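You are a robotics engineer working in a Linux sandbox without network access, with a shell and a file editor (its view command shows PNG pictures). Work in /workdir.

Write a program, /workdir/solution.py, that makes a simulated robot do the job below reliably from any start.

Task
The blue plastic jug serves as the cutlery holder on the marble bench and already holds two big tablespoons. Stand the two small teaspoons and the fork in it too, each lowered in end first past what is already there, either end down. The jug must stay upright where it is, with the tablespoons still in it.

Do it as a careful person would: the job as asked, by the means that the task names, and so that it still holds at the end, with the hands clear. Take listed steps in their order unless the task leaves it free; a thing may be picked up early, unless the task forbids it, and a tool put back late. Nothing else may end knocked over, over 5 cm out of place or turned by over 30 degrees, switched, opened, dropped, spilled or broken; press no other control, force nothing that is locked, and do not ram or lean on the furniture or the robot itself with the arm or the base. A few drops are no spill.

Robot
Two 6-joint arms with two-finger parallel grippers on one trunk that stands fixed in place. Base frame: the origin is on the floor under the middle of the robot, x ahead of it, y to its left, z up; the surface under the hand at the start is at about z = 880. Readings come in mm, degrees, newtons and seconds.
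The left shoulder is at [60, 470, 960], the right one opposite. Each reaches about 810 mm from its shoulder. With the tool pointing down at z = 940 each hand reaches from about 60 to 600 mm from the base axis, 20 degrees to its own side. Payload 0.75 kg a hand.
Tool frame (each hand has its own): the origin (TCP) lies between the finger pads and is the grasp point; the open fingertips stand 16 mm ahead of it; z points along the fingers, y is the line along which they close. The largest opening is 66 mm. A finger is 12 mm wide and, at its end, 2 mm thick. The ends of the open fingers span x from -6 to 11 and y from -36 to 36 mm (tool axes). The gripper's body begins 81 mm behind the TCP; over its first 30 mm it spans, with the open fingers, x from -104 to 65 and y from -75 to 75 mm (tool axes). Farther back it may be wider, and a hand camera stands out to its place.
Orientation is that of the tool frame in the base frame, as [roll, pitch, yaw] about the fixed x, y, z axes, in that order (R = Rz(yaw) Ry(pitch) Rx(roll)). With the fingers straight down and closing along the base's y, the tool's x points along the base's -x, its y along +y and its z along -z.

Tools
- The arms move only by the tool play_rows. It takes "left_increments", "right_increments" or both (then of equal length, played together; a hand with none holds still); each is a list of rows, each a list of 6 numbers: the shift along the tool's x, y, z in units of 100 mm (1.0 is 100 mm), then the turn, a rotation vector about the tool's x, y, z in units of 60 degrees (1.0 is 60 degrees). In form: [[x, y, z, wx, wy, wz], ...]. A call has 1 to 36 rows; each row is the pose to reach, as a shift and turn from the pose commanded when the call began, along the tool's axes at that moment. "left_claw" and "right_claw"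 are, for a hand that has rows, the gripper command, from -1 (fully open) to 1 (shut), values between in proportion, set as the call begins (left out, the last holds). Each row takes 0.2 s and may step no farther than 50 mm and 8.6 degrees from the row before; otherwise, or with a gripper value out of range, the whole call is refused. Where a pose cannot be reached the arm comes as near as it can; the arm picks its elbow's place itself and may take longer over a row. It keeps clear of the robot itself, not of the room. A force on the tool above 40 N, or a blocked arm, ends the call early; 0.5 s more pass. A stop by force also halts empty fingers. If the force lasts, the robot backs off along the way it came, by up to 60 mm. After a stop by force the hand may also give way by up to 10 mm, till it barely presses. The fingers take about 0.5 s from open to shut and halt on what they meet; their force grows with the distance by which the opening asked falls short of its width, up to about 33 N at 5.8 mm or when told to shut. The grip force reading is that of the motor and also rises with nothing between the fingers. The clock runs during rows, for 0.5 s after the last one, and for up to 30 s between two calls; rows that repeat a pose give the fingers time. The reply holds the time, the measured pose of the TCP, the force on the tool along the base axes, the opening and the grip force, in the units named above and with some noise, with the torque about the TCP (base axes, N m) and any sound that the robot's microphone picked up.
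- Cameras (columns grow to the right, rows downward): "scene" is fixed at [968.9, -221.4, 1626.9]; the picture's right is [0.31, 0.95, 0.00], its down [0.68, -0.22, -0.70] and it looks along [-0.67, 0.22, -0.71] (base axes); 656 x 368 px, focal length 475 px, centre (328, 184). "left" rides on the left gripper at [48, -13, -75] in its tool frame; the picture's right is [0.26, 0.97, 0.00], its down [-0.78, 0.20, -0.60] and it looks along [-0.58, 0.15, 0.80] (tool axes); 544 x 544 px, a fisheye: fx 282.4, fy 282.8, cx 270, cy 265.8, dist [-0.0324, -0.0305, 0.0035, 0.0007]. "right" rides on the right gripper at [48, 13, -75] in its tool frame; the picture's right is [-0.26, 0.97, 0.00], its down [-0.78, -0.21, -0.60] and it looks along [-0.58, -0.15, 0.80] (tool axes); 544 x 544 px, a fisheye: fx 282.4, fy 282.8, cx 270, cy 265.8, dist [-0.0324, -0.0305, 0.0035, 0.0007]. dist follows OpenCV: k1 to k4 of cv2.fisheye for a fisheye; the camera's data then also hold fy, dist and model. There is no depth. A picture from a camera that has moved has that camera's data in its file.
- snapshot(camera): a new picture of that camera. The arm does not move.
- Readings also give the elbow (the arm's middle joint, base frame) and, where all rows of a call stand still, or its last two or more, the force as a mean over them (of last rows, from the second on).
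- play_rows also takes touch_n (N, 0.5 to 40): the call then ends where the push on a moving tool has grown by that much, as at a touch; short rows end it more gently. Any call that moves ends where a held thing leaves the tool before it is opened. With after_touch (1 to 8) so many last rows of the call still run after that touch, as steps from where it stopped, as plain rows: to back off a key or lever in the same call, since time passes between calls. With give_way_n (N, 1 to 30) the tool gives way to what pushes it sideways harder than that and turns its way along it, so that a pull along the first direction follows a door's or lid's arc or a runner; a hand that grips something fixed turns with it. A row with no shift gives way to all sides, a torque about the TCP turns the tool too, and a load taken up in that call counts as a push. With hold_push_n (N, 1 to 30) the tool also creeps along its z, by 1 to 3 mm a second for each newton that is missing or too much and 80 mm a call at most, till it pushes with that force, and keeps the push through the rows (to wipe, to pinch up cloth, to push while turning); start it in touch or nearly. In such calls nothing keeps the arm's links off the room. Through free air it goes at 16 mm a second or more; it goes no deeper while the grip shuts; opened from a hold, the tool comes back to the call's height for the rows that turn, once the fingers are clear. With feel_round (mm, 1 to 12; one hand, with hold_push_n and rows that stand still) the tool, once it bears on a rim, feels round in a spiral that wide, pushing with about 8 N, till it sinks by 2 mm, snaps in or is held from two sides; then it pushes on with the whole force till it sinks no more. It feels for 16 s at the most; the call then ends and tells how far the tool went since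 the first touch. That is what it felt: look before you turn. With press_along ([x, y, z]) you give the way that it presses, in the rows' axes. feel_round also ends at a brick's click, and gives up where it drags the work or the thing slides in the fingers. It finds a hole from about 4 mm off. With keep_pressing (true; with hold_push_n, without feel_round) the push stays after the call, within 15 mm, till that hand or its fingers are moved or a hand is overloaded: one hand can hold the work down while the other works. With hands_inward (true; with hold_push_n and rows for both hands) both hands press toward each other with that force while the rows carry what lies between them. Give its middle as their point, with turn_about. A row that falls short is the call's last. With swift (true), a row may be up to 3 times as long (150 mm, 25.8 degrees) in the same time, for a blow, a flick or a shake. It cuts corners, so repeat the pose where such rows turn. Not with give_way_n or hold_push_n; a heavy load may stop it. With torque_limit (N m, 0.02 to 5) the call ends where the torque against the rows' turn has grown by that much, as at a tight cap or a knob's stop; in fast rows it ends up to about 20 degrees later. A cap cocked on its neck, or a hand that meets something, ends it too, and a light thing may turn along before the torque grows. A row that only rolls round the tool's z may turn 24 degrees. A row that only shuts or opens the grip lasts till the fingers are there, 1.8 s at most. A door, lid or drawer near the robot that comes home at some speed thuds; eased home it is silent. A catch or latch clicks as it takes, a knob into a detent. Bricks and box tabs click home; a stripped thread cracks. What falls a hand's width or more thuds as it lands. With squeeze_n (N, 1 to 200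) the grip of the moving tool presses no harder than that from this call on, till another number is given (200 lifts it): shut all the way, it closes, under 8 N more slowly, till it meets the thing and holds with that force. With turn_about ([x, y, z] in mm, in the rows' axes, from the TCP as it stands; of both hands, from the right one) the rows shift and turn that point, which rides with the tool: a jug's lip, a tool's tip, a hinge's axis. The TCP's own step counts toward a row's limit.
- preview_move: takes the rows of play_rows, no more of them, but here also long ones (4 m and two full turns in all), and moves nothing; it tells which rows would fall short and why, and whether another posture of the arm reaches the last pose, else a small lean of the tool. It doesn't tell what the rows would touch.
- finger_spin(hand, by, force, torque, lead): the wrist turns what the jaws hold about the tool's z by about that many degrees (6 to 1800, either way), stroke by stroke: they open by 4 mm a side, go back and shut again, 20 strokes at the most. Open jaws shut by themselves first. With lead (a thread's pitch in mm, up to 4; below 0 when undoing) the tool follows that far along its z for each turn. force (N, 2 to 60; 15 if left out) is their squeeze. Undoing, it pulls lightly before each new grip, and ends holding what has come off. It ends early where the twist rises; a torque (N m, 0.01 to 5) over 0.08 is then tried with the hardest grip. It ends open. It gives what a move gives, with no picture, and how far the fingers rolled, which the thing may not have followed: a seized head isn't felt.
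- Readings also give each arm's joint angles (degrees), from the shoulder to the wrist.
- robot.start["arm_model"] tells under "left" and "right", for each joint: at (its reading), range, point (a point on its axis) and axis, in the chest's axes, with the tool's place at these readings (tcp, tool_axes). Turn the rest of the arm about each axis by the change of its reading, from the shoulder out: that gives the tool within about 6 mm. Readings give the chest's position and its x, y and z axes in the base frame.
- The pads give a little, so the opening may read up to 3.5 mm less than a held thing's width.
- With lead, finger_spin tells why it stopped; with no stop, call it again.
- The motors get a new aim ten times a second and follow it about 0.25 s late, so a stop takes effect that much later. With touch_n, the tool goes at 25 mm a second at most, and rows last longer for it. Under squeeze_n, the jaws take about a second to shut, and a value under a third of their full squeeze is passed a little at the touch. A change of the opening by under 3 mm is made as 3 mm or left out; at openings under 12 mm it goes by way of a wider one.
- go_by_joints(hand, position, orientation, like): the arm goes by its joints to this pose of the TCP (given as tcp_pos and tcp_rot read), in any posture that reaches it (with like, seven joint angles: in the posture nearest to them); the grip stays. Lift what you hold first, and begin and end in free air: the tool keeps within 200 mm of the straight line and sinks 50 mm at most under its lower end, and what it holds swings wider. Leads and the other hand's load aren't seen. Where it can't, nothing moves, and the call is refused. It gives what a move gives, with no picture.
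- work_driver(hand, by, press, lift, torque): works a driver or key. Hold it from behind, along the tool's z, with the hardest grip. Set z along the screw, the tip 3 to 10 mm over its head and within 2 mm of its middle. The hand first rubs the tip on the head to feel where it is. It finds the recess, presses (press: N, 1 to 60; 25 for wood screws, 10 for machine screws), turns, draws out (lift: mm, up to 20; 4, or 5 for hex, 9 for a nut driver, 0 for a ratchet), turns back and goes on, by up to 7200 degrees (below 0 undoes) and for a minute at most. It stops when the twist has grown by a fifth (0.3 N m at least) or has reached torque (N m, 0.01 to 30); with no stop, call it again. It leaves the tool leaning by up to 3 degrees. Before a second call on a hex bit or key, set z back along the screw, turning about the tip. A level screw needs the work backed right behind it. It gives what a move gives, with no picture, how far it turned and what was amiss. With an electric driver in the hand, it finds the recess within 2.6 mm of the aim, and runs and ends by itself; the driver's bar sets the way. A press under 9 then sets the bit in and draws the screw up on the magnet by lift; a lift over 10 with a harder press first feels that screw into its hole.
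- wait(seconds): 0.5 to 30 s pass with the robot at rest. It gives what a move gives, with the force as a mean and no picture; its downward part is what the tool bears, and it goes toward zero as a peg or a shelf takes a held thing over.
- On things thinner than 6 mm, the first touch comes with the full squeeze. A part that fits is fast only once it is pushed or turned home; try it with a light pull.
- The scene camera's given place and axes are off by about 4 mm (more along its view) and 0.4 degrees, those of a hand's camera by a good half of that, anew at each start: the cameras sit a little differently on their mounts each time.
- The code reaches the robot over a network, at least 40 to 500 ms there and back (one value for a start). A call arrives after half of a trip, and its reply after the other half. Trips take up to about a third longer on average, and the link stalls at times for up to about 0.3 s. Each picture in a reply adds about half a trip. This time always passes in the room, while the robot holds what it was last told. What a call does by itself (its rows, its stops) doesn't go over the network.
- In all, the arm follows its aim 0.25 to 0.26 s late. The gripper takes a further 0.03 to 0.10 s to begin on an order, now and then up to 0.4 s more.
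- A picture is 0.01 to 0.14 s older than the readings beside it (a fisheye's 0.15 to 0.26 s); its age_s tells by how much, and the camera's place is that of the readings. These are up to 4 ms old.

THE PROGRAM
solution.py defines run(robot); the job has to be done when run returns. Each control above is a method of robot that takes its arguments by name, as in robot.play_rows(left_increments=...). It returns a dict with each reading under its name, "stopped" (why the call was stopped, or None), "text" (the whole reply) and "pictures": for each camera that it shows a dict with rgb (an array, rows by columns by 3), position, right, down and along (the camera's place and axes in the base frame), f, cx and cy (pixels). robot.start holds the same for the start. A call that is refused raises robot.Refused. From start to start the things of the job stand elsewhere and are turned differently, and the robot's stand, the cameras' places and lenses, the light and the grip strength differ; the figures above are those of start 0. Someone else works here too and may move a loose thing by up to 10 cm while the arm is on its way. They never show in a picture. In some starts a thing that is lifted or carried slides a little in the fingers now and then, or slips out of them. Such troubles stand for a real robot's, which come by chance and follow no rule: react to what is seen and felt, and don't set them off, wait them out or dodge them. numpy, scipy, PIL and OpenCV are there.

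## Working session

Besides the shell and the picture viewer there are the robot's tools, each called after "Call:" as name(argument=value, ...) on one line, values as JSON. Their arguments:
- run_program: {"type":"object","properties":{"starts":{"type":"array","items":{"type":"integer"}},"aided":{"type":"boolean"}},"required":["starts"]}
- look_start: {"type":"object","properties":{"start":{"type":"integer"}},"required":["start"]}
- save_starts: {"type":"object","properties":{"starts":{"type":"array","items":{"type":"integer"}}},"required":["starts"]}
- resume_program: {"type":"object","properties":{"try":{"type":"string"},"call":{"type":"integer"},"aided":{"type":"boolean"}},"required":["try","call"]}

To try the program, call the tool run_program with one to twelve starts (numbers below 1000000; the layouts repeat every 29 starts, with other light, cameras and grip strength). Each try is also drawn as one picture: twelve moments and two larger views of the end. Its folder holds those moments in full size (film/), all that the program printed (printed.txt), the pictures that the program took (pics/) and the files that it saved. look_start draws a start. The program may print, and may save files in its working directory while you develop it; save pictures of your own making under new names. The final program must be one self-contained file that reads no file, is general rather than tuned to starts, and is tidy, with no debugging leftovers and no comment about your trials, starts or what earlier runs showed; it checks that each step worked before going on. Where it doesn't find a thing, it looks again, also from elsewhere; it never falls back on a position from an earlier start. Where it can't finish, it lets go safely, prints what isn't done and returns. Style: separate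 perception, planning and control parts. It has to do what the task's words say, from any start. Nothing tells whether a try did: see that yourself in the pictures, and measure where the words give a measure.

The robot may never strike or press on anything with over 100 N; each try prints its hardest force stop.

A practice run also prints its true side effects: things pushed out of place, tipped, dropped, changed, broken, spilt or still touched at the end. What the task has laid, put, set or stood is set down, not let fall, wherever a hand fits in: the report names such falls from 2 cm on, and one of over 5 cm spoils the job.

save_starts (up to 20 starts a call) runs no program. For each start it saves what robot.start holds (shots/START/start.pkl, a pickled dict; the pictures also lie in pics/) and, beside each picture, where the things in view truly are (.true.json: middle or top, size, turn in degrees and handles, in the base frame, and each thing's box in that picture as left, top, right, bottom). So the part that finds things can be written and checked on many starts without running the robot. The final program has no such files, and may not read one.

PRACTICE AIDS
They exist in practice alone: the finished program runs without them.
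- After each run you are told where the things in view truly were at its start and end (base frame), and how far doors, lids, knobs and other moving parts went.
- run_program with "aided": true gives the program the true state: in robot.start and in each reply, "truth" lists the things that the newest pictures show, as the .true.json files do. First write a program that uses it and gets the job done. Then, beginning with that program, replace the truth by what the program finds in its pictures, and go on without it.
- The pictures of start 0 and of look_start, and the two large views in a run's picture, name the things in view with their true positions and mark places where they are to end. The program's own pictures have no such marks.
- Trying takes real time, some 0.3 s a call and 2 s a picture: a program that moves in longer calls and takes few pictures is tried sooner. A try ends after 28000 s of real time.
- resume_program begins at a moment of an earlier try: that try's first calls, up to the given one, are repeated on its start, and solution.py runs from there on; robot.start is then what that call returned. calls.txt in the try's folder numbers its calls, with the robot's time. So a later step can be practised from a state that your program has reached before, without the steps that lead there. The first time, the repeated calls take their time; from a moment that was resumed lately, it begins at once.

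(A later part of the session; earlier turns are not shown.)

```bash
cd /workdir; ls; ls src dev runs; wc -l src/*.py; cat dev/build.sh; cat src/a_head.py src/b_see.py
```

```text
dev
pics
runs
shots
solution.py
src
start0
dev:
all.py
arm0.py
base.py
build.sh
cam.py
dbg.py
kin.py
lib.py
m.png
m1.png
m2.png
mont.py
o1.txt
o2.txt
show.py
t_cal.py
t_find.py
t_jug.py
t_jug2.py
t_plan.py
t_plan2.py
t_plan3.py
x1.py

runs:
003_start0
004_start1
005_start1
006_start1
007_start1
008_start0
008_start2
009_start14
009_start15
009_start17
009_start21
009_start23
009_start25
009_start38
009_start7
010_start0
010_start17
010_start9
011_start5
012_start5

src:
a_head.py
b_see.py
c_see2.py
d_room.py
f_arm.py
g_route.py
h_grasp.py
m_control.py
p_job.py
  163 src/a_head.py
  236 src/b_see.py
   85 src/c_see2.py
  132 src/d_room.py
  146 src/f_arm.py
   88 src/g_route.py
  185 src/h_grasp.py
  129 src/m_control.py
  221 src/p_job.py
 1385 total
#!/bin/bash
# usage: build.sh [extra files appended]
cd /workdir; cat src/[a-y]_*.py "$@" > solution.py; python3 -m py_compile solution.py && wc -l solution.py; rm -rf __pycache__
"""Stand two teaspoons and a fork in the blue jug that holds the tablespoons.

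A piece is pinched by the edges of its handle with the tool leaning along it, so that it sticks out
ahead of the fingers.  It can then be hung end first and lowered to the jug's floor on the side
that is free.  A piece that cannot be taken that way where it lies is first laid down afresh.

Units are mm and degrees, in the base frame unless said otherwise.
"""
from dataclasses import dataclass, field, replace
from functools import lru_cache, partial
from itertools import product

import cv2
import numpy as np
from scipy.ndimage import distance_transform_edt, map_coordinates, maximum_filter1d
from scipy.optimize import least_squares, minimize
from scipy.spatial.transform import Rotation

UP = np.array([0.0, 0.0, 1.0])
BENCH_Z = 880.0
WORK_AREA = ((170.0, -620.0), (760.0, 640.0))
REACHED_AREA = ((190.0, -520.0), (700.0, 600.0))

JUG_HEIGHT = 130.0
JUG_RIM_RADIUS = 58.0
JUG_BASE_RADIUS = 47.0
JUG_WALL = 3.0
JUG_FLOOR = 4.0
JUG_HANDLE_REACH = 107.0
JUG_HANDLE = np.array([(64, 116), (73, 116), (82, 115), (91, 113), (99, 108), (100, 95), (100, 82), (100, 69),
                       (100, 56), (98, 43), (88, 38), (77, 36), (66, 34)], float)
TABLESPOON_LENGTH = 178.0
CLUTTER_HEIGHT = 90.0


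# ----------------------------------------------------------------------------------------------
# Geometry
# ----------------------------------------------------------------------------------------------

def rotation(axis, angle):
    """Rotation matrices about one coordinate axis, for an angle or an array of them."""
    angle = np.radians(angle)
    a, b = (axis + 1) % 3, (axis + 2) % 3
    matrix = np.zeros(np.shape(angle) + (3, 3))
    matrix[..., axis, axis] = 1.0
    matrix[..., a, a] = matrix[..., b, b] = np.cos(angle)
    matrix[..., b, a], matrix[..., a, b] = np.sin(angle), -np.sin(angle)
    return matrix


rot_x, rot_y, rot_z = (partial(rotation, axis) for axis in range(3))


def transposed(matrix):
    return np.swapaxes(matrix, -1, -2)


def combinations(*values):
    """Every combination of the given values, as one flat array for each."""
    return [part.ravel().astype(float) for part in np.meshgrid(*values, indexing="ij")]


def turn(vector):
    """Rotation matrix of a rotation vector."""
    return Rotation.from_rotvec(vector, degrees=True).as_matrix()


def turn_vector(matrix):
    return Rotation.from_matrix(matrix).as_rotvec(degrees=True)


def toward(heading):
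    """Level unit vectors along the given headings."""
    angle = np.radians(heading)
    return np.stack([np.cos(angle), np.sin(angle), np.zeros_like(angle)], -1)


def heading_of(vector):
    return np.degrees(np.arctan2(vector[..., 1], vector[..., 0]))


def wrap(angle):
    return (angle + 180.0) % 360.0 - 180.0


def level_distance(a, b):
    return np.linalg.norm(np.asarray(a)[..., :2] - np.asarray(b)[..., :2], axis=-1)


@dataclass(frozen=True)
class Pose:
    """Position and axes of the tool; both may be stacks of many."""
    position: np.ndarray
    axes: np.ndarray

    def __getitem__(self, index):
        return Pose(self.position[index], self.axes[index])

    @staticmethod
    def putting(tool_point, at, axes):
        """The pose with these axes that has a point of the tool at a given place."""
        return Pose(at - axes @ np.asarray(tool_point, float), axes)

    def place(self, tool_points):
        return self.position[..., None, :] + tool_points @ transposed(self.axes)

    def shifted(self, by):
        return Pose(self.position + by, self.axes)

    def untwisted(self, twist):
        """The pose to command so that a tool with this twist truly has this one."""
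        return Pose(self.position, turn(twist).T @ self.axes)


def leaning_tool(heading, lean):
    """Tool axes with the fingers leaning from straight down toward a heading, camera behind them."""
    return rot_z(heading) @ rot_y(180.0 - np.asarray(lean))


def finger_section(z):
    """Half width and thickness of a finger at places along the tool's z."""
    return np.interp(-z, [-16, 40, 52, 65, 81], [6, 24, 32, 32, 24]), np.interp(-z, [-16, 50], [2, 25])


def finger_points(opening, side, pad):
    """Points just outside the long edges of one finger, in tool axes."""
    z = np.array([16.0 + pad, 4.0, -8.0, -20.0, -35.0, -50.0, -65.0, -81.0])
    half_width, thickness = np.add(finger_section(z), pad)
    return np.concatenate([np.c_[edge * half_width, side * (opening / 2 + out), z]
                           for edge in (-1, 1) for out in (np.full(len(z), -pad), thickness)])


@dataclass(frozen=True, eq=False)
class Shape:
    """Outline of a thing: points, their outward normals and the part that each belongs to."""
    name: str
    length: float
    solid_length: float
    points: np.ndarray
    normals: np.ndarray
    parts: np.ndarray


def cutlery_shape(name, solid_length, handle, head):
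    """Outline of a flat piece from its half width along its length, handle end first."""
    x, half = np.array(handle + head, float).T
    arc = np.r_[0, np.cumsum(np.hypot(np.diff(x), np.diff(half)))]
    at = np.arange(1.25, arc[-1], 2.5)
    side, ahead = (np.c_[np.interp(s, arc, x), np.interp(s, arc, half)] for s in (at, at + 0.1))
    normal = (ahead - side)[:, ::-1] * [-1, 1]
    normal /= np.linalg.norm(normal, axis=1, keepdims=True)
    part = np.where(side[:, 0] > handle[-1][0], 2, 0)
    points = np.c_[np.r_[side, side * [1, -1]], np.zeros(2 * len(side))]
    normals = np.c_[np.r_[normal, normal * [1, -1]], np.zeros(2 * len(side))]
    return Shape(name, x[-1] - x[0], solid_length, points, normals, np.r_[part, part + 1])


TEASPOON = cutlery_shape("teaspoon", 124.0, [(-65, 0), (-65, 5.5), (26, 2.7)],
                         [(45.2 - 19.8 * np.cos(a), 14 * np.sin(a)) for a in np.linspace(0.4, np.pi, 14)])
FORK = cutlery_shape("fork", 192.0, [(-96, 0), (-96, 5.7), (30, 3)], [(45, 11), (75, 11), (96, 9.3)])
PIECE_Z = 4.0
RIM_NORMALS = toward(np.arange(0.0, 360.0, 4.0))
JUG_RIM = Shape("rim", 2 * JUG_RIM_RADIUS, 0.0, JUG_RIM_RADIUS * RIM_NORMALS, RIM_NORMALS, np.zeros(90, int))


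# ----------------------------------------------------------------------------------------------
# Perception
# ----------------------------------------------------------------------------------------------

EDGE_CONTRAST = 4.0
HAND_SPREAD = (40, 40, 7, 20, 3, 3, 3)
SCENE_SPREAD = (40, 40, 4, 20, 0.01, 0.01, 0.01)
RIM_SPREAD = (40, 40, 6, 0.01, 0.7, 0.7, 0.7)
SURE_SCORE = 0.58
SECTORS = np.arange(0.0, 360.0, 3.0)


class Camera:
    """Where a camera is and how it maps points to pixels.

    A hand's camera is truly turned by some degrees about the TCP (the pivot) from where it is
    read; that unknown turn is called the twist.
    """

    def __init__(self, data, pivot=None):
        self.position = np.array(data["position"], float)
        self.axes = np.array([data["right"], data["down"], data["along"]], float)
        self.focal = np.array([data["f"], data.get("fy", data["f"])])
        self.centre = np.array([data["cx"], data["cy"]])
        self.distortion = data.get("dist")
        self.pivot = self.position if pivot is None else pivot

    def project(self, points, twist=None):
        points = np.asarray(points, float)
        if twist is not None:
            points = self.pivot + (points - self.pivot) @ turn(twist)
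        local = (points - self.position) @ self.axes.T
        if self.distortion is None:
            scale = 1.0 / np.maximum(local[..., 2], 1e-6)
        else:
            radius = np.hypot(local[..., 0], local[..., 1]) + 1e-9
            angle = np.minimum(np.arctan2(radius, local[..., 2]), 1.4)
            scale = angle * np.polyval([*self.distortion[::-1], 1.0], angle ** 2) / radius
        return self.centre + self.focal * local[..., :2] * scale[..., None]


class View(Camera):
    """A picture with its camera; `usable` leaves out the lens's dark border and the fingers."""

    def __init__(self, picture, hand_pose=None, opening=None):
        super().__init__(picture, None if hand_pose is None else hand_pose.position)
        self.rgb = np.ascontiguousarray(picture["rgb"][..., :3], np.float32)
        self.grey = self.rgb.mean(axis=2)
        self.on_hand = hand_pose is not None
        self.spread = HAND_SPREAD if self.on_hand else SCENE_SPREAD
        usable = np.zeros(self.grey.shape, np.uint8)
        usable[2:-2, 2:-2] = 1
        if self.on_hand:
            rows, columns = np.indices(usable.shape)
            usable[np.hypot(columns - self.centre[0], rows - self.centre[1]) > 272] = 0
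            for side in (-1, 1):
                corners = hand_pose.place(finger_points(opening, side, 2.5))
                cv2.fillConvexPoly(usable, cv2.convexHull(self.project(corners).astype(np.int32)), 0)
        self.usable = usable

    @staticmethod
    def sample(image, pixels):
        flat = pixels.reshape(len(pixels), -1, 2).astype(np.float32)
        values = cv2.remap(image, flat[..., 0], flat[..., 1], cv2.INTER_LINEAR)
        return values.reshape(pixels.shape[:-1] + image.shape[2:])

    def shows(self, pixels):
        return self.sample(self.usable, pixels) > 0


class Grid:
    """Square cells over a level rectangle; rows run along x and columns along y."""

    def __init__(self, low, high, cell, z):
        self.low, self.cell = np.array(low[:2], float), cell
        x, y = np.meshgrid(np.arange(low[0], high[0], cell), np.arange(low[1], high[1], cell),
                           indexing="ij")
        self.points = np.stack([x, y, np.full_like(x, z)], -1)

    def read(self, values, points):
        index = (np.asarray(points)[..., :2] - self.low) / self.cell
        return map_coordinates(values, np.moveaxis(index, -1, 0), order=1, mode="nearest")


@dataclass
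class Piece:
    """A piece of cutlery lying level; its heading runs from the handle to the head."""
    shape: Shape
    centre: np.ndarray
    heading: float
    score: float = 0.0

    def at(self, from_handle_end):
        offset = np.asarray(from_handle_end, float)[..., None] - self.shape.length / 2
        return self.centre + offset * toward(self.heading)

    def spine(self):
        return self.at(np.linspace(0, self.shape.length, 13))

    def distance(self, points):
        along = (np.asarray(points) - self.centre) @ toward(self.heading)
        return level_distance(points, self.at(np.clip(along + self.shape.length / 2, 0, self.shape.length)))


class OutlineFit:
    """Place of a level outline and the camera's twist, from the edges in one or more views.

    The views of one fit are taken with the hand in much the same posture, so they share the twist.
    The state is position (3), heading and twist (3).
    """

    def __init__(self, guess, spread, twist=(0.0, 0.0, 0.0)):
        self.shape = guess.shape
        self.state = np.r_[guess.centre, guess.heading, twist]
        self.prior, self.spread = np.r_[self.state[:4], 0.0, 0.0, 0.0], np.array(spread, float)
        self.matches = []

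    centre = property(lambda self: self.state[:3].copy())
    heading = property(lambda self: self.state[3])
    twist = property(lambda self: self.state[4:].copy())
    piece = property(lambda self: Piece(self.shape, self.centre, self.heading))

    @staticmethod
    def pixels(view, state, points):
        return view.project(state[:3] + points @ rot_z(state[3]).T, state[4:])

    def add(self, view, image, reaches=(6.0, 4.0, 2.5, 2.0)):
        """Take in one more view; returns for each outline point how well an edge bears it out."""
        image = cv2.GaussianBlur(image, (0, 0), 0.7)
        self.matches.append(None)
        for reach in reaches:
            self.matches[-1] = self._match(view, image, reach)[0]
            self.state = least_squares(self._misfit, self.state, x_scale=self.spread, max_nfev=12).x
        return self._match(view, image, 2.0)[1]

    def _match(self, view, image, reach):
        points, normals = self.shape.points, self.shape.normals
        at = self.pixels(view, self.state, points)
        tangent = self.pixels(view, self.state, points + 0.1 * np.cross(UP, normals)) - at
        tangent /= np.linalg.norm(tangent, axis=1, keepdims=True)
        across = tangent[:, ::-1] * [-1, 1]
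        steps = np.arange(-reach - 0.5, reach + 0.75, 0.25)
        probe = at[:, None] + steps[:, None] * across[:, None]
        profile = view.sample(image, probe)
        slope = np.maximum(profile[:, :-4] - profile[:, 4:], 0)
        steps = steps[2:-2]
        best = np.argmax(slope * np.exp(-0.5 * (steps / reach) ** 2), axis=1)
        contrast = slope[np.arange(len(best)), best]
        edge = at + steps[best, None] * across
        askew = np.diff(view.sample(image, edge[:, None] + [[-0.5], [0.5]] * tangent[:, None]))[:, 0]
        strength = contrast ** 2 / (contrast ** 2 + 4 * askew ** 2 + EDGE_CONTRAST ** 2)
        seen = view.shows(probe).all(axis=1)
        support = np.where(seen, strength * np.exp(-0.5 * (steps[best] / 1.0) ** 2), np.nan)
        return (view, points[seen], edge[seen], across[seen], strength[seen]), support

    def _misfit(self, state):
        misfit = [(state - self.prior) / self.spread]
        for view, points, edge, across, strength in self.matches:
            gap = np.sum((self.pixels(view, state, points) - edge) * across, axis=1)
            misfit.append(0.7 * np.sqrt(strength) * gap / (1 + gap ** 2) ** 0.25)
        return np.concatenate(misfit)


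def edge_field(view, image, grid, twist=None):
    """Edges of an image laid on the grid, as the two parts of a gradient that is cut to unit length."""
    pixels = view.project(grid.points, twist)
    top = cv2.GaussianBlur(view.sample(image, pixels), (0, 0), 0.6)
    valid = cv2.erode(view.shows(pixels).astype(np.uint8), np.ones((3, 3), np.uint8))
    dx, dy = np.gradient(top)
    weight = valid / np.sqrt(dx ** 2 + dy ** 2 + (1.5 * EDGE_CONTRAST) ** 2)
    return [cv2.GaussianBlur(part * weight, (0, 0), 0.5) for part in (dx, dy)]


def outline_kernels(shape, heading, cell):
    points = shape.points @ rot_z(heading).T / cell
    inward = -shape.normals @ rot_z(heading).T
    half = np.ceil(np.abs(points[:, :2]).max(axis=0)).astype(int) + 1
    corner = np.floor(points[:, :2]).astype(int)
    kernels = np.zeros((2, *(2 * half + 1)), np.float32)
    for step in product((0, 1), repeat=2):
        share = np.prod(1 - np.abs(points[:, :2] - corner - step), axis=1) / len(points)
        for kernel, value in zip(kernels, inward.T):
            np.add.at(kernel, tuple((corner + half + step).T), share * value)
    return kernels


def outline_guesses(edges, grid, shape, headings, count):
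    """The places on the grid where the shape's outline best matches the edges."""
    best = np.full(grid.points.shape[:2], -1.0, np.float32)
    best_heading = np.zeros_like(best)
    for heading in headings:
        score = sum(cv2.filter2D(channel, -1, kernel, borderType=cv2.BORDER_CONSTANT)
                    for channel, kernel in zip(edges, outline_kernels(shape, heading, grid.cell)))
        best_heading[score > best] = heading
        best = np.maximum(best, score)
    peaks = np.argwhere((best == cv2.dilate(best, np.ones((13, 13), np.uint8))) & (best > 0.1))
    peaks = sorted(map(tuple, peaks), key=lambda peak: -best[peak])[:count]
    return [Piece(shape, grid.points[p].copy(), float(best_heading[p]), float(best[p])) for p in peaks]


def outline_score(shape, support):
    """How well a piece is borne out: all of its parts must show, hidden points count for little."""
    support = np.where(np.isnan(support), 0.3, support)
    by_part = [support[shape.parts == part].mean() for part in np.unique(shape.parts)]
    return 0.6 * support.mean() + 0.4 * min(by_part)


def find_pieces(view, low, high):
    """What may be cutlery lying on the bench within a rectangle, the surest first."""
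    grid = Grid(low, high, 1.6, BENCH_Z + PIECE_Z)
    edges = edge_field(view, view.grey, grid)
    found = []
    for shape in (TEASPOON, FORK):
        for guess in outline_guesses(edges, grid, shape, np.arange(0, 360, 3.0), 8):
            support = OutlineFit(guess, view.spread).add(view, view.grey)
            found.append(replace(guess, score=outline_score(shape, support)))
    kept = []
    for piece in sorted(found, key=lambda p: -p.score):
        if all(np.median(other.distance(piece.spine())) > 8 for other in kept):
            kept.append(piece)
    return kept


def track_piece(view, piece, pitch_axis):
    """Score and fit of a piece near its expected place in a slanting view, where the twist tells most."""
    reach = np.abs(piece.spine() - piece.centre).max(axis=0) + 70
    grid = Grid(piece.centre - reach, piece.centre + reach, 1.6, BENCH_Z + PIECE_Z)
    fits = [(0.0, None)]
    for twist in np.outer([0.0, -3.0, 3.0, -6.0, 6.0], pitch_axis):
        edges = edge_field(view, view.grey, grid, twist)
        for guess in outline_guesses(edges, grid, piece.shape, piece.heading + np.arange(-18, 19, 2.0), 2):
            fit = OutlineFit(guess, HAND_SPREAD, twist)
            fits.append((outline_score(piece.shape, fit.add(view, view.grey)), fit))
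    return max(fits, key=lambda scored: scored[0])
```

```bash
cd /workdir; cat src/c_see2.py src/d_room.py src/f_arm.py
```

```text
def disc(radius):
    return cv2.getStructuringElement(cv2.MORPH_ELLIPSE, (2 * int(round(radius)) + 1,) * 2)


def blueness(view):
    """0 on grey things, about 1 on the jug, whether lit or shaded."""
    red, green, blue = cv2.GaussianBlur(view.rgb, (0, 0), 0.6).transpose(2, 0, 1)
    return np.clip(2.0 * (blue - np.maximum(red, 0.9 * green)) / (blue + 12.0), 0.0, 1.0)


def find_jug(view):
    """Foot of the jug's axis, where both its base and its mouth would lie on blue; None if unseen."""
    blue = cv2.morphologyEx(((blueness(view) > 0.6) * view.usable).astype(np.float32), cv2.MORPH_CLOSE, disc(3))
    cover = 0.0
    for height, radius in ((0.0, JUG_BASE_RADIUS), (JUG_HEIGHT, JUG_RIM_RADIUS)):
        grid = Grid(*WORK_AREA, 2.0, BENCH_Z + height)
        kernel = disc(radius / grid.cell).astype(np.float32)
        cover = cover + cv2.filter2D(view.sample(blue, view.project(grid.points)), -1, kernel / kernel.sum()) / 2
    if cover.max() < 0.6:
        return None
    return np.r_[grid.points[cover > cover.max() - 0.01][:, :2].mean(axis=0), BENCH_Z]


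def fit_rim(view, near, reach):
    """Fit of the jug's rim within reach of a place, or None if it does not show there."""
    blue = 0.3 * (view.rgb[..., 2] - view.rgb[..., 0])
    span = reach + JUG_RIM_RADIUS + 10
    grid = Grid(near - span, near + span, 3.0, near[2])
    fits = []
    for guess in outline_guesses(edge_field(view, blue, grid), grid, JUG_RIM, [0.0], 3):
        fit = OutlineFit(guess, RIM_SPREAD)
        support = fit.add(view, blue, (10.0, 6.0, 3.0, 2.0))
        borne_out = np.nansum(support) > max(10, 0.4 * np.isfinite(support).sum())
        if borne_out and np.linalg.norm(fit.centre - near) < reach:
            fits.append((np.nansum(support), fit))
    return max(fits, key=lambda scored: scored[0])[1] if fits else None


def sector_points(radii, heights):
    """Points at the given radii and heights over the jug's foot, in a row for each sector."""
    return toward(SECTORS)[:, None] * np.reshape(radii, (-1, 1)) + np.multiply.outer(heights, UP)


def sample_sectors(view, rim, image, radii, heights):
    pixels = view.project(rim.centre - JUG_HEIGHT * UP + sector_points(radii, heights), rim.twist)
    return np.where(view.shows(pixels), view.sample(image, pixels), np.nan)


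def stem_sectors(view, rim):
    """Sectors where something pale runs from inside the jug across its rim."""
    red, _, blue = cv2.GaussianBlur(view.rgb, (0, 0), 0.6).transpose(2, 0, 1)
    pale = sample_sectors(view, rim, (red + 5) / (blue + 10), np.arange(44.0, 57.0, 2.0), JUG_HEIGHT)
    pale = np.nan_to_num(pale - np.nanmedian(pale, axis=0))
    return maximum_filter1d(pale, 3, axis=0, mode="wrap").min(axis=1) > 0.15


def handle_sectors(view, rim):
    """Sectors where the blue of a handle shows beside the jug."""
    blue = (blueness(view) > 0.7).astype(np.float32)
    body = sector_points([JUG_RIM_RADIUS + 5, JUG_BASE_RADIUS + 10], [0.0, -JUG_HEIGHT]).reshape(-1, 3)
    cv2.fillConvexPoly(blue, cv2.convexHull(view.project(rim.centre + body, rim.twist).astype(np.int32)), 0.0)
    shown = np.nansum(sample_sectors(view, rim, blue, *JUG_HANDLE.T), axis=1)
    return shown > max(3.0, 0.8 * shown.max())


def bare_bench(view, grid):
    """Cells where the view shows plain marble; veins and cutlery, thin and bright, count as such."""
    pixels = view.project(grid.points)
    seen = view.shows(pixels)
    rgb = view.sample(cv2.GaussianBlur(view.rgb, (0, 0), 1.0), pixels) + 8.0
    light = rgb.mean(axis=2)
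    tint = cv2.GaussianBlur(np.dstack([rgb[..., 0] - rgb[..., 2], 2 * rgb[..., 1] - rgb[..., 0] - rgb[..., 2]])
                            / light[..., None], (0, 0), 1.0)
    likely = seen & (light > 0.75 * np.percentile(light[seen], 75)) & (np.abs(tint).max(axis=2) < 0.3)
    if likely.sum() < 500:
        return np.zeros_like(seen)
    off_tint = np.abs(tint - np.median(tint[likely], axis=0)) / [0.13, 0.055]
    level = np.log(cv2.morphologyEx(light, cv2.MORPH_OPEN, disc(16 / grid.cell)))
    step = np.hypot(*np.gradient(cv2.GaussianBlur(level, (0, 0), 0.8))) / grid.cell
    bare = seen & (off_tint.max(axis=2) < 1) & (light > 0.5 * np.median(light[likely])) & (step < 0.022)
    bare = cv2.morphologyEx(bare.astype(np.uint8), cv2.MORPH_OPEN, disc(14 / grid.cell))
    count, label, stats, _ = cv2.connectedComponentsWithStats(bare)
    return (bare > 0) & (stats[:, cv2.CC_STAT_AREA] * grid.cell ** 2 > 9000)[label]


class Jug:
    """The jug as an obstacle.  Until it has been looked into, every sector counts as taken."""

    FIELD_LOW, FIELD_SHAPE, FIELD_CELL = np.array([-171.0, -171.0, 0.0]), (115, 115, 92), 3.0

    def __init__(self, foot):
        self.foot, self.added = foot, []
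        self.set_sectors(np.ones(len(SECTORS), bool), np.ones(len(SECTORS), bool))

    @property
    def rim(self):
        return self.foot + JUG_HEIGHT * UP

    def set_sectors(self, stems, handle):
        """A stem stands for a tablespoon, steep or slanting; where no handle showed, the stems hide it."""
        self.stems, self.handle = stems, handle
        outline = np.concatenate([np.linspace(a, b, 5) for a, b in zip(JUG_HANDLE, JUG_HANDLE[1:])])
        points = [sector_points(*(outline + [out, 0]).T)[handle if handle.any() else stems] + UP * up
                  for out in (-3, 4) for up in (-3, 4)]
        for foot_radius, across in product(np.arange(-15.0, 40.0, 8.0), np.arange(-16.0, 17.0, 4.0)):
            run = np.array([JUG_RIM_RADIUS - 5 - foot_radius, JUG_HEIGHT])
            along = np.arange(0, TABLESPOON_LENGTH, 3.0) if across == 0 else np.arange(12, 50, 3.0)
            line = [foot_radius, JUG_FLOOR] + np.outer(along, run / np.linalg.norm(run))
            points.append((sector_points(*line.T) + across * toward(SECTORS + 90)[:, None])[stems])
        points = np.concatenate([part.reshape(-1, 3) for part in points + self.added])
        free = np.ones(self.FIELD_SHAPE, bool)
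        free[tuple(np.round((points - self.FIELD_LOW) / self.FIELD_CELL).astype(int).T)] = False
        self.field = (distance_transform_edt(free) * self.FIELD_CELL - 2.0).astype(np.float32)

    def add(self, points):
        """Count in a piece that now stands in the jug, given by points over its foot."""
        self.added.append(points)
        self.set_sectors(self.stems, self.handle)

    def distance(self, points):
        offset = points - self.foot
        radius, height = np.hypot(offset[..., 0], offset[..., 1]), offset[..., 2]
        wall_height = np.clip(height, 0, JUG_HEIGHT)
        wall_radius = np.interp(wall_height, [0, JUG_HEIGHT], [JUG_BASE_RADIUS, JUG_RIM_RADIUS]) - JUG_WALL / 2
        wall = np.hypot(radius - wall_radius, height - wall_height) - JUG_WALL / 2
        index = np.moveaxis((offset - self.FIELD_LOW) / self.FIELD_CELL, -1, 0)
        return np.minimum(wall, map_coordinates(self.field, index, order=1, cval=1000.0))


class Room:
    """What is known of the bench: where it is bare, the jug, and the pieces that lie about."""

    def __init__(self):
        self.grid = Grid(*WORK_AREA, 3.0, BENCH_Z)
        self.votes = np.zeros(self.grid.points.shape[:2])
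        self.jug, self.pieces = None, []
        self.front_edge = WORK_AREA[0][0]
        self.to_clutter = np.full(self.votes.shape, 1000.0)

    def take_in(self, view):
        """Let one more view vote on where the bench is bare; where the jug's blue hides it, it has no say."""
        pixels = view.project(self.grid.points)
        hidden = view.sample(cv2.dilate((blueness(view) > 0.6).astype(np.uint8), disc(4)), pixels) > 0
        seen, bare = view.shows(pixels) & ~hidden, bare_bench(view, self.grid)
        first_view = not self.votes.any()
        self.votes += np.where(bare, 1.0, -1.0) * seen * (1.0 if view.on_hand else 0.6)
        if view.on_hand or first_view:
            self._find_front_edge(view, seen, bare)
        self.update_clutter()

    def _find_front_edge(self, view, seen, bare):
        first, columns = bare.argmax(axis=0), np.arange(bare.shape[1])
        edge = self.grid.points[first, columns]
        valid = (first > 5) & seen[first - 5, columns] & ((self.votes > 0).argmax(axis=0) > first - 25)
        if view.on_hand:
            valid &= np.abs(edge[:, 1] - view.position[1]) < 200
        if valid.sum() > 30:
            self.front_edge = np.median(edge[valid, 0])

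    def note_jug(self, foot):
        """Take a new place for the jug; if it has been moved, what was known of its sectors is void."""
        if foot is not None and (self.jug is None or level_distance(foot, self.jug.foot) > 30):
            self.jug = Jug(foot)
        elif foot is not None:
            self.jug.foot = foot

    def note_pieces(self, seen, around, within=100.0):
        """Replace the pieces known near a place, and earlier sightings of the same ones, by those seen now."""
        self.pieces = seen + [old for old in self.pieces if level_distance(old.centre, around) > within
                              and all(np.median(new.distance(old.spine())) > 30 for new in seen)]
        self.update_clutter()

    def may_hold(self, piece):
        """Whether a piece could lie there: on the bench, mostly on bare marble, and not under the jug."""
        spine = piece.spine()
        return (self.to_front_edge(piece.centre) > -20 and np.median(self.grid.read(self.to_clutter, spine)) > -25
                and (self.jug is None or piece.distance(self.jug.foot) > JUG_BASE_RADIUS - 10))

    def sweep(self):
        """Places from which the whole bench within reach is seen, row by row."""
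        (_, right), (far, left) = REACHED_AREA
        rows = np.arange(self.front_edge + 90, far - 40, 160)
        sides = np.linspace(left - 80, right + 80, 7)
        return [np.array([x, y, BENCH_Z]) for row, x in enumerate(rows) for y in sides[::(-1) ** row]]

    def update_clutter(self):
        points = self.grid.points
        known = (self.votes > 0) | (self.to_front_edge(points) < 30)
        for piece in self.pieces:
            known |= piece.distance(points) < 35
        if self.jug is not None:
            known |= level_distance(points, self.jug.foot) < JUG_HANDLE_REACH
        self.to_clutter = (distance_transform_edt(known) - distance_transform_edt(~known)) * self.grid.cell

    def to_front_edge(self, points):
        return points[..., 0] - self.front_edge

    def clutter_distance(self, points):
        out, over = self.grid.read(self.to_clutter, points), points[..., 2] - BENCH_Z - CLUTTER_HEIGHT
        return np.hypot(np.maximum(out, 0), np.maximum(over, 0)) + np.minimum(np.maximum(out, over), 0)

    def things_distance(self, points):
        distance = self.clutter_distance(points)
        return distance if self.jug is None else np.minimum(distance, self.jug.distance(points))

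    def distance(self, points):
        return np.minimum(self.things_distance(points), points[..., 2] - BENCH_Z)

    def pieces_distance(self, points, besides):
        over = np.maximum(points[..., 2] - BENCH_Z - 2 * PIECE_Z, 0)
        distance = np.full(over.shape, 1000.0)
        for piece in self.pieces:
            if piece is not besides:
                distance = np.minimum(distance, np.hypot(np.maximum(piece.distance(points) - 12, 0), over))
        return distance


# ----------------------------------------------------------------------------------------------
# Planning
# ----------------------------------------------------------------------------------------------

FULL_OPENING = 66.0
GRASP_OPENING = 36.0
RELEASE_OPENING = 19.0
END_GRIP = {"teaspoon": 16.0, "fork": 36.0}
LOOK_HEIGHT = 125.0
ENTRY_HEIGHT = 145.0
RELEASE_GAP = 5.0
MIN_WRIST_BEND = 8.0
FINGERTIP_BALLS = 16


class Kinematics:
    """One arm's geometry.  Joint vectors leave out the idle third reading and may be stacks."""

    def __init__(self, start, hand):
        model = start["arm_model"][hand]
        points = np.array([*model["point"], model["tcp"]]) + start["chest position"]
        self.shoulder = points[1]
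        self.sense = np.sign(model["axis"][0][2])
        self.limits = np.delete(np.array(model["range"], float), 2, axis=0)
        self.limits[4, 0] = MIN_WRIST_BEND
        links = np.diff(points[[1, 3, 5, -1]], axis=0)
        self.lengths = np.linalg.norm(links, axis=1)
        upper_arm = rot_z(-self.sense * model["at"][0]) @ links[0]
        self.crook = np.degrees(np.arctan2(upper_arm[0], upper_arm[2])) - model["at"][1]

    def chain(self, joints):
        """Elbow, wrist and the tool's pose."""
        q = np.moveaxis(joints, -1, 0)
        base = rot_z(self.sense * q[0])
        forearm = base @ rot_y(q[1] + q[2])
        axes = forearm @ rot_z(self.sense * q[3]) @ rot_y(q[4]) @ rot_z(self.sense * q[5])
        elbow = self.shoulder + (base @ rot_y(q[1] + self.crook))[..., 2] * self.lengths[0]
        wrist = elbow + forearm[..., 2] * self.lengths[1]
        return elbow, wrist, Pose(wrist + axes[..., 2] * self.lengths[2], axes)

    def pose(self, joints):
        return self.chain(joints)[2]

    def solve(self, pose):
        """Joints for a pose with the elbow up and the wrist bent forward; NaN where out of reach."""
        upper, fore, hand = self.lengths
        wrist = pose.position - pose.axes[..., 2] * hand - self.shoulder
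        cosine = (np.sum(wrist ** 2, axis=-1) - upper ** 2 - fore ** 2) / (2 * upper * fore)
        elbow = np.arccos(np.where(np.abs(cosine) <= 1, cosine, np.nan))
        pitch = (np.arctan2(np.hypot(wrist[..., 0], wrist[..., 1]), wrist[..., 2])
                 - np.arctan2(fore * np.sin(elbow), upper + fore * cosine))
        base, pitch, elbow = heading_of(wrist), np.degrees(pitch), np.degrees(elbow)
        rest = transposed(rot_z(base) @ rot_y(pitch + elbow)) @ pose.axes
        return np.stack([self.sense * base, pitch - self.crook, elbow + self.crook,
                         self.sense * heading_of(rest[..., 2]),
                         np.degrees(np.arccos(np.clip(rest[..., 2, 2], -1, 1))),
                         self.sense * heading_of(rest[..., 2, :] * [-1, 1, 1])], -1)

    def slack(self, joints):
        """Degrees to the nearest joint limit, the stretched elbow or the straight wrist."""
        room = np.minimum(joints - self.limits[:, 0], self.limits[:, 1] - joints).min(axis=-1)
        return np.nan_to_num(np.minimum(room, joints[..., 2] - self.crook - 8.0), nan=-180.0)

    def line(self, start, goal, step):
        """Joints along the straight way between two poses."""
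        swing = turn_vector(goal.axes @ start.axes.T)
        count = max(np.linalg.norm(goal.position - start.position) / step, np.linalg.norm(swing) / 4.0)
        share = np.linspace(0, 1, int(count) + 2)[1:, None]
        return self.solve(Pose(start.position + share * (goal.position - start.position),
                               turn(share * swing) @ start.axes))


def box_balls(low, high, radius):
    """Balls (centre, radius) that fill a box."""
    spans = [np.linspace(a + radius, b - radius, int(np.ceil((b - a) / (1.8 * radius) - 0.15)))
             for a, b in zip(low, high)]
    centres = np.column_stack(combinations(*spans))
    return np.c_[centres, np.full(len(centres), radius * 1.15)]


@lru_cache
def gripper_balls(camera_side, opening):
    """The gripper as balls in tool axes, the fingertips first."""
    balls = []
    for z, side, edge in product((14, 8, 1, -7, -16, -26, -37, -49, -62, -72), (-1, 1), (-1, 1)):
        half_width, thickness = finger_section(z)
        radius = max(thickness / 2, 2.0)
        balls.append((edge * (half_width - radius), side * (opening / 2 + radius), z, radius * 1.15))
    return np.concatenate([balls, box_balls((-24, -75, -111), (24, 75, -81), 14),
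                           box_balls((-108, -21, -145), (-60, 21, -97), 12),
                           box_balls((28, 13 * camera_side - 11, -112), (65, 13 * camera_side + 11, -75), 9),
                           [(0, 0, -130, 42), (-40, 0, -135, 28), (0, 0, -165, 42), (0, 0, -200, 48)]])


@dataclass
class Hold:
    """A piece in the fingers: its handle's end and its axes, the first toward the head, in tool axes."""
    grasp: "Grasp"
    end: np.ndarray
    axes: np.ndarray

    @property
    def shape(self):
        return self.grasp.shape

    def at(self, from_handle_end):
        return self.end + np.asarray(from_handle_end, float)[..., None] * self.axes[:, 0]

    @property
    def foot(self):
        return self.at(self.shape.solid_length)

    def balls(self):
        """The piece as small balls round its outline."""
        outline = self.shape.points[::4] + [self.shape.length / 2, 0, 0]
        outline[:, 0] = np.minimum(outline[:, 0], self.shape.solid_length - 3)
        outline[:, 1] -= np.clip(outline[:, 1], -3, 3)
        return np.c_[self.end + outline @ self.axes.T, np.full(len(outline), 3.0)]


@dataclass
class Body:
    """An arm with its gripper at some opening and perhaps a piece in it."""
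    kinematics: Kinematics
    camera: np.ndarray
    opening: float = FULL_OPENING
    hold: Hold = None

    def balls(self, joints):
        """Centres and radii of the balls that make up the hand, what it holds and the forearm."""
        elbow, wrist, pose = self.kinematics.chain(joints)
        hand = gripper_balls(np.sign(self.camera[1]), round(self.opening))
        if self.hold is not None:
            hand = np.r_[hand, self.hold.balls()]
        forearm = wrist[..., None, :] + np.linspace(0, 1, 6)[:, None] * (elbow - wrist)[..., None, :]
        return np.concatenate([pose.place(hand[:, :3]), forearm], axis=-2), np.r_[hand[:, 3], [45.0] * 6]

    def gaps(self, joints, distance):
        """Each ball's gap to the things that a distance function describes."""
        centres, radii = self.balls(np.nan_to_num(joints))
        return distance(centres) - radii

    def clearance(self, joints, distance):
        return self.gaps(joints, distance).min(axis=-1)
```

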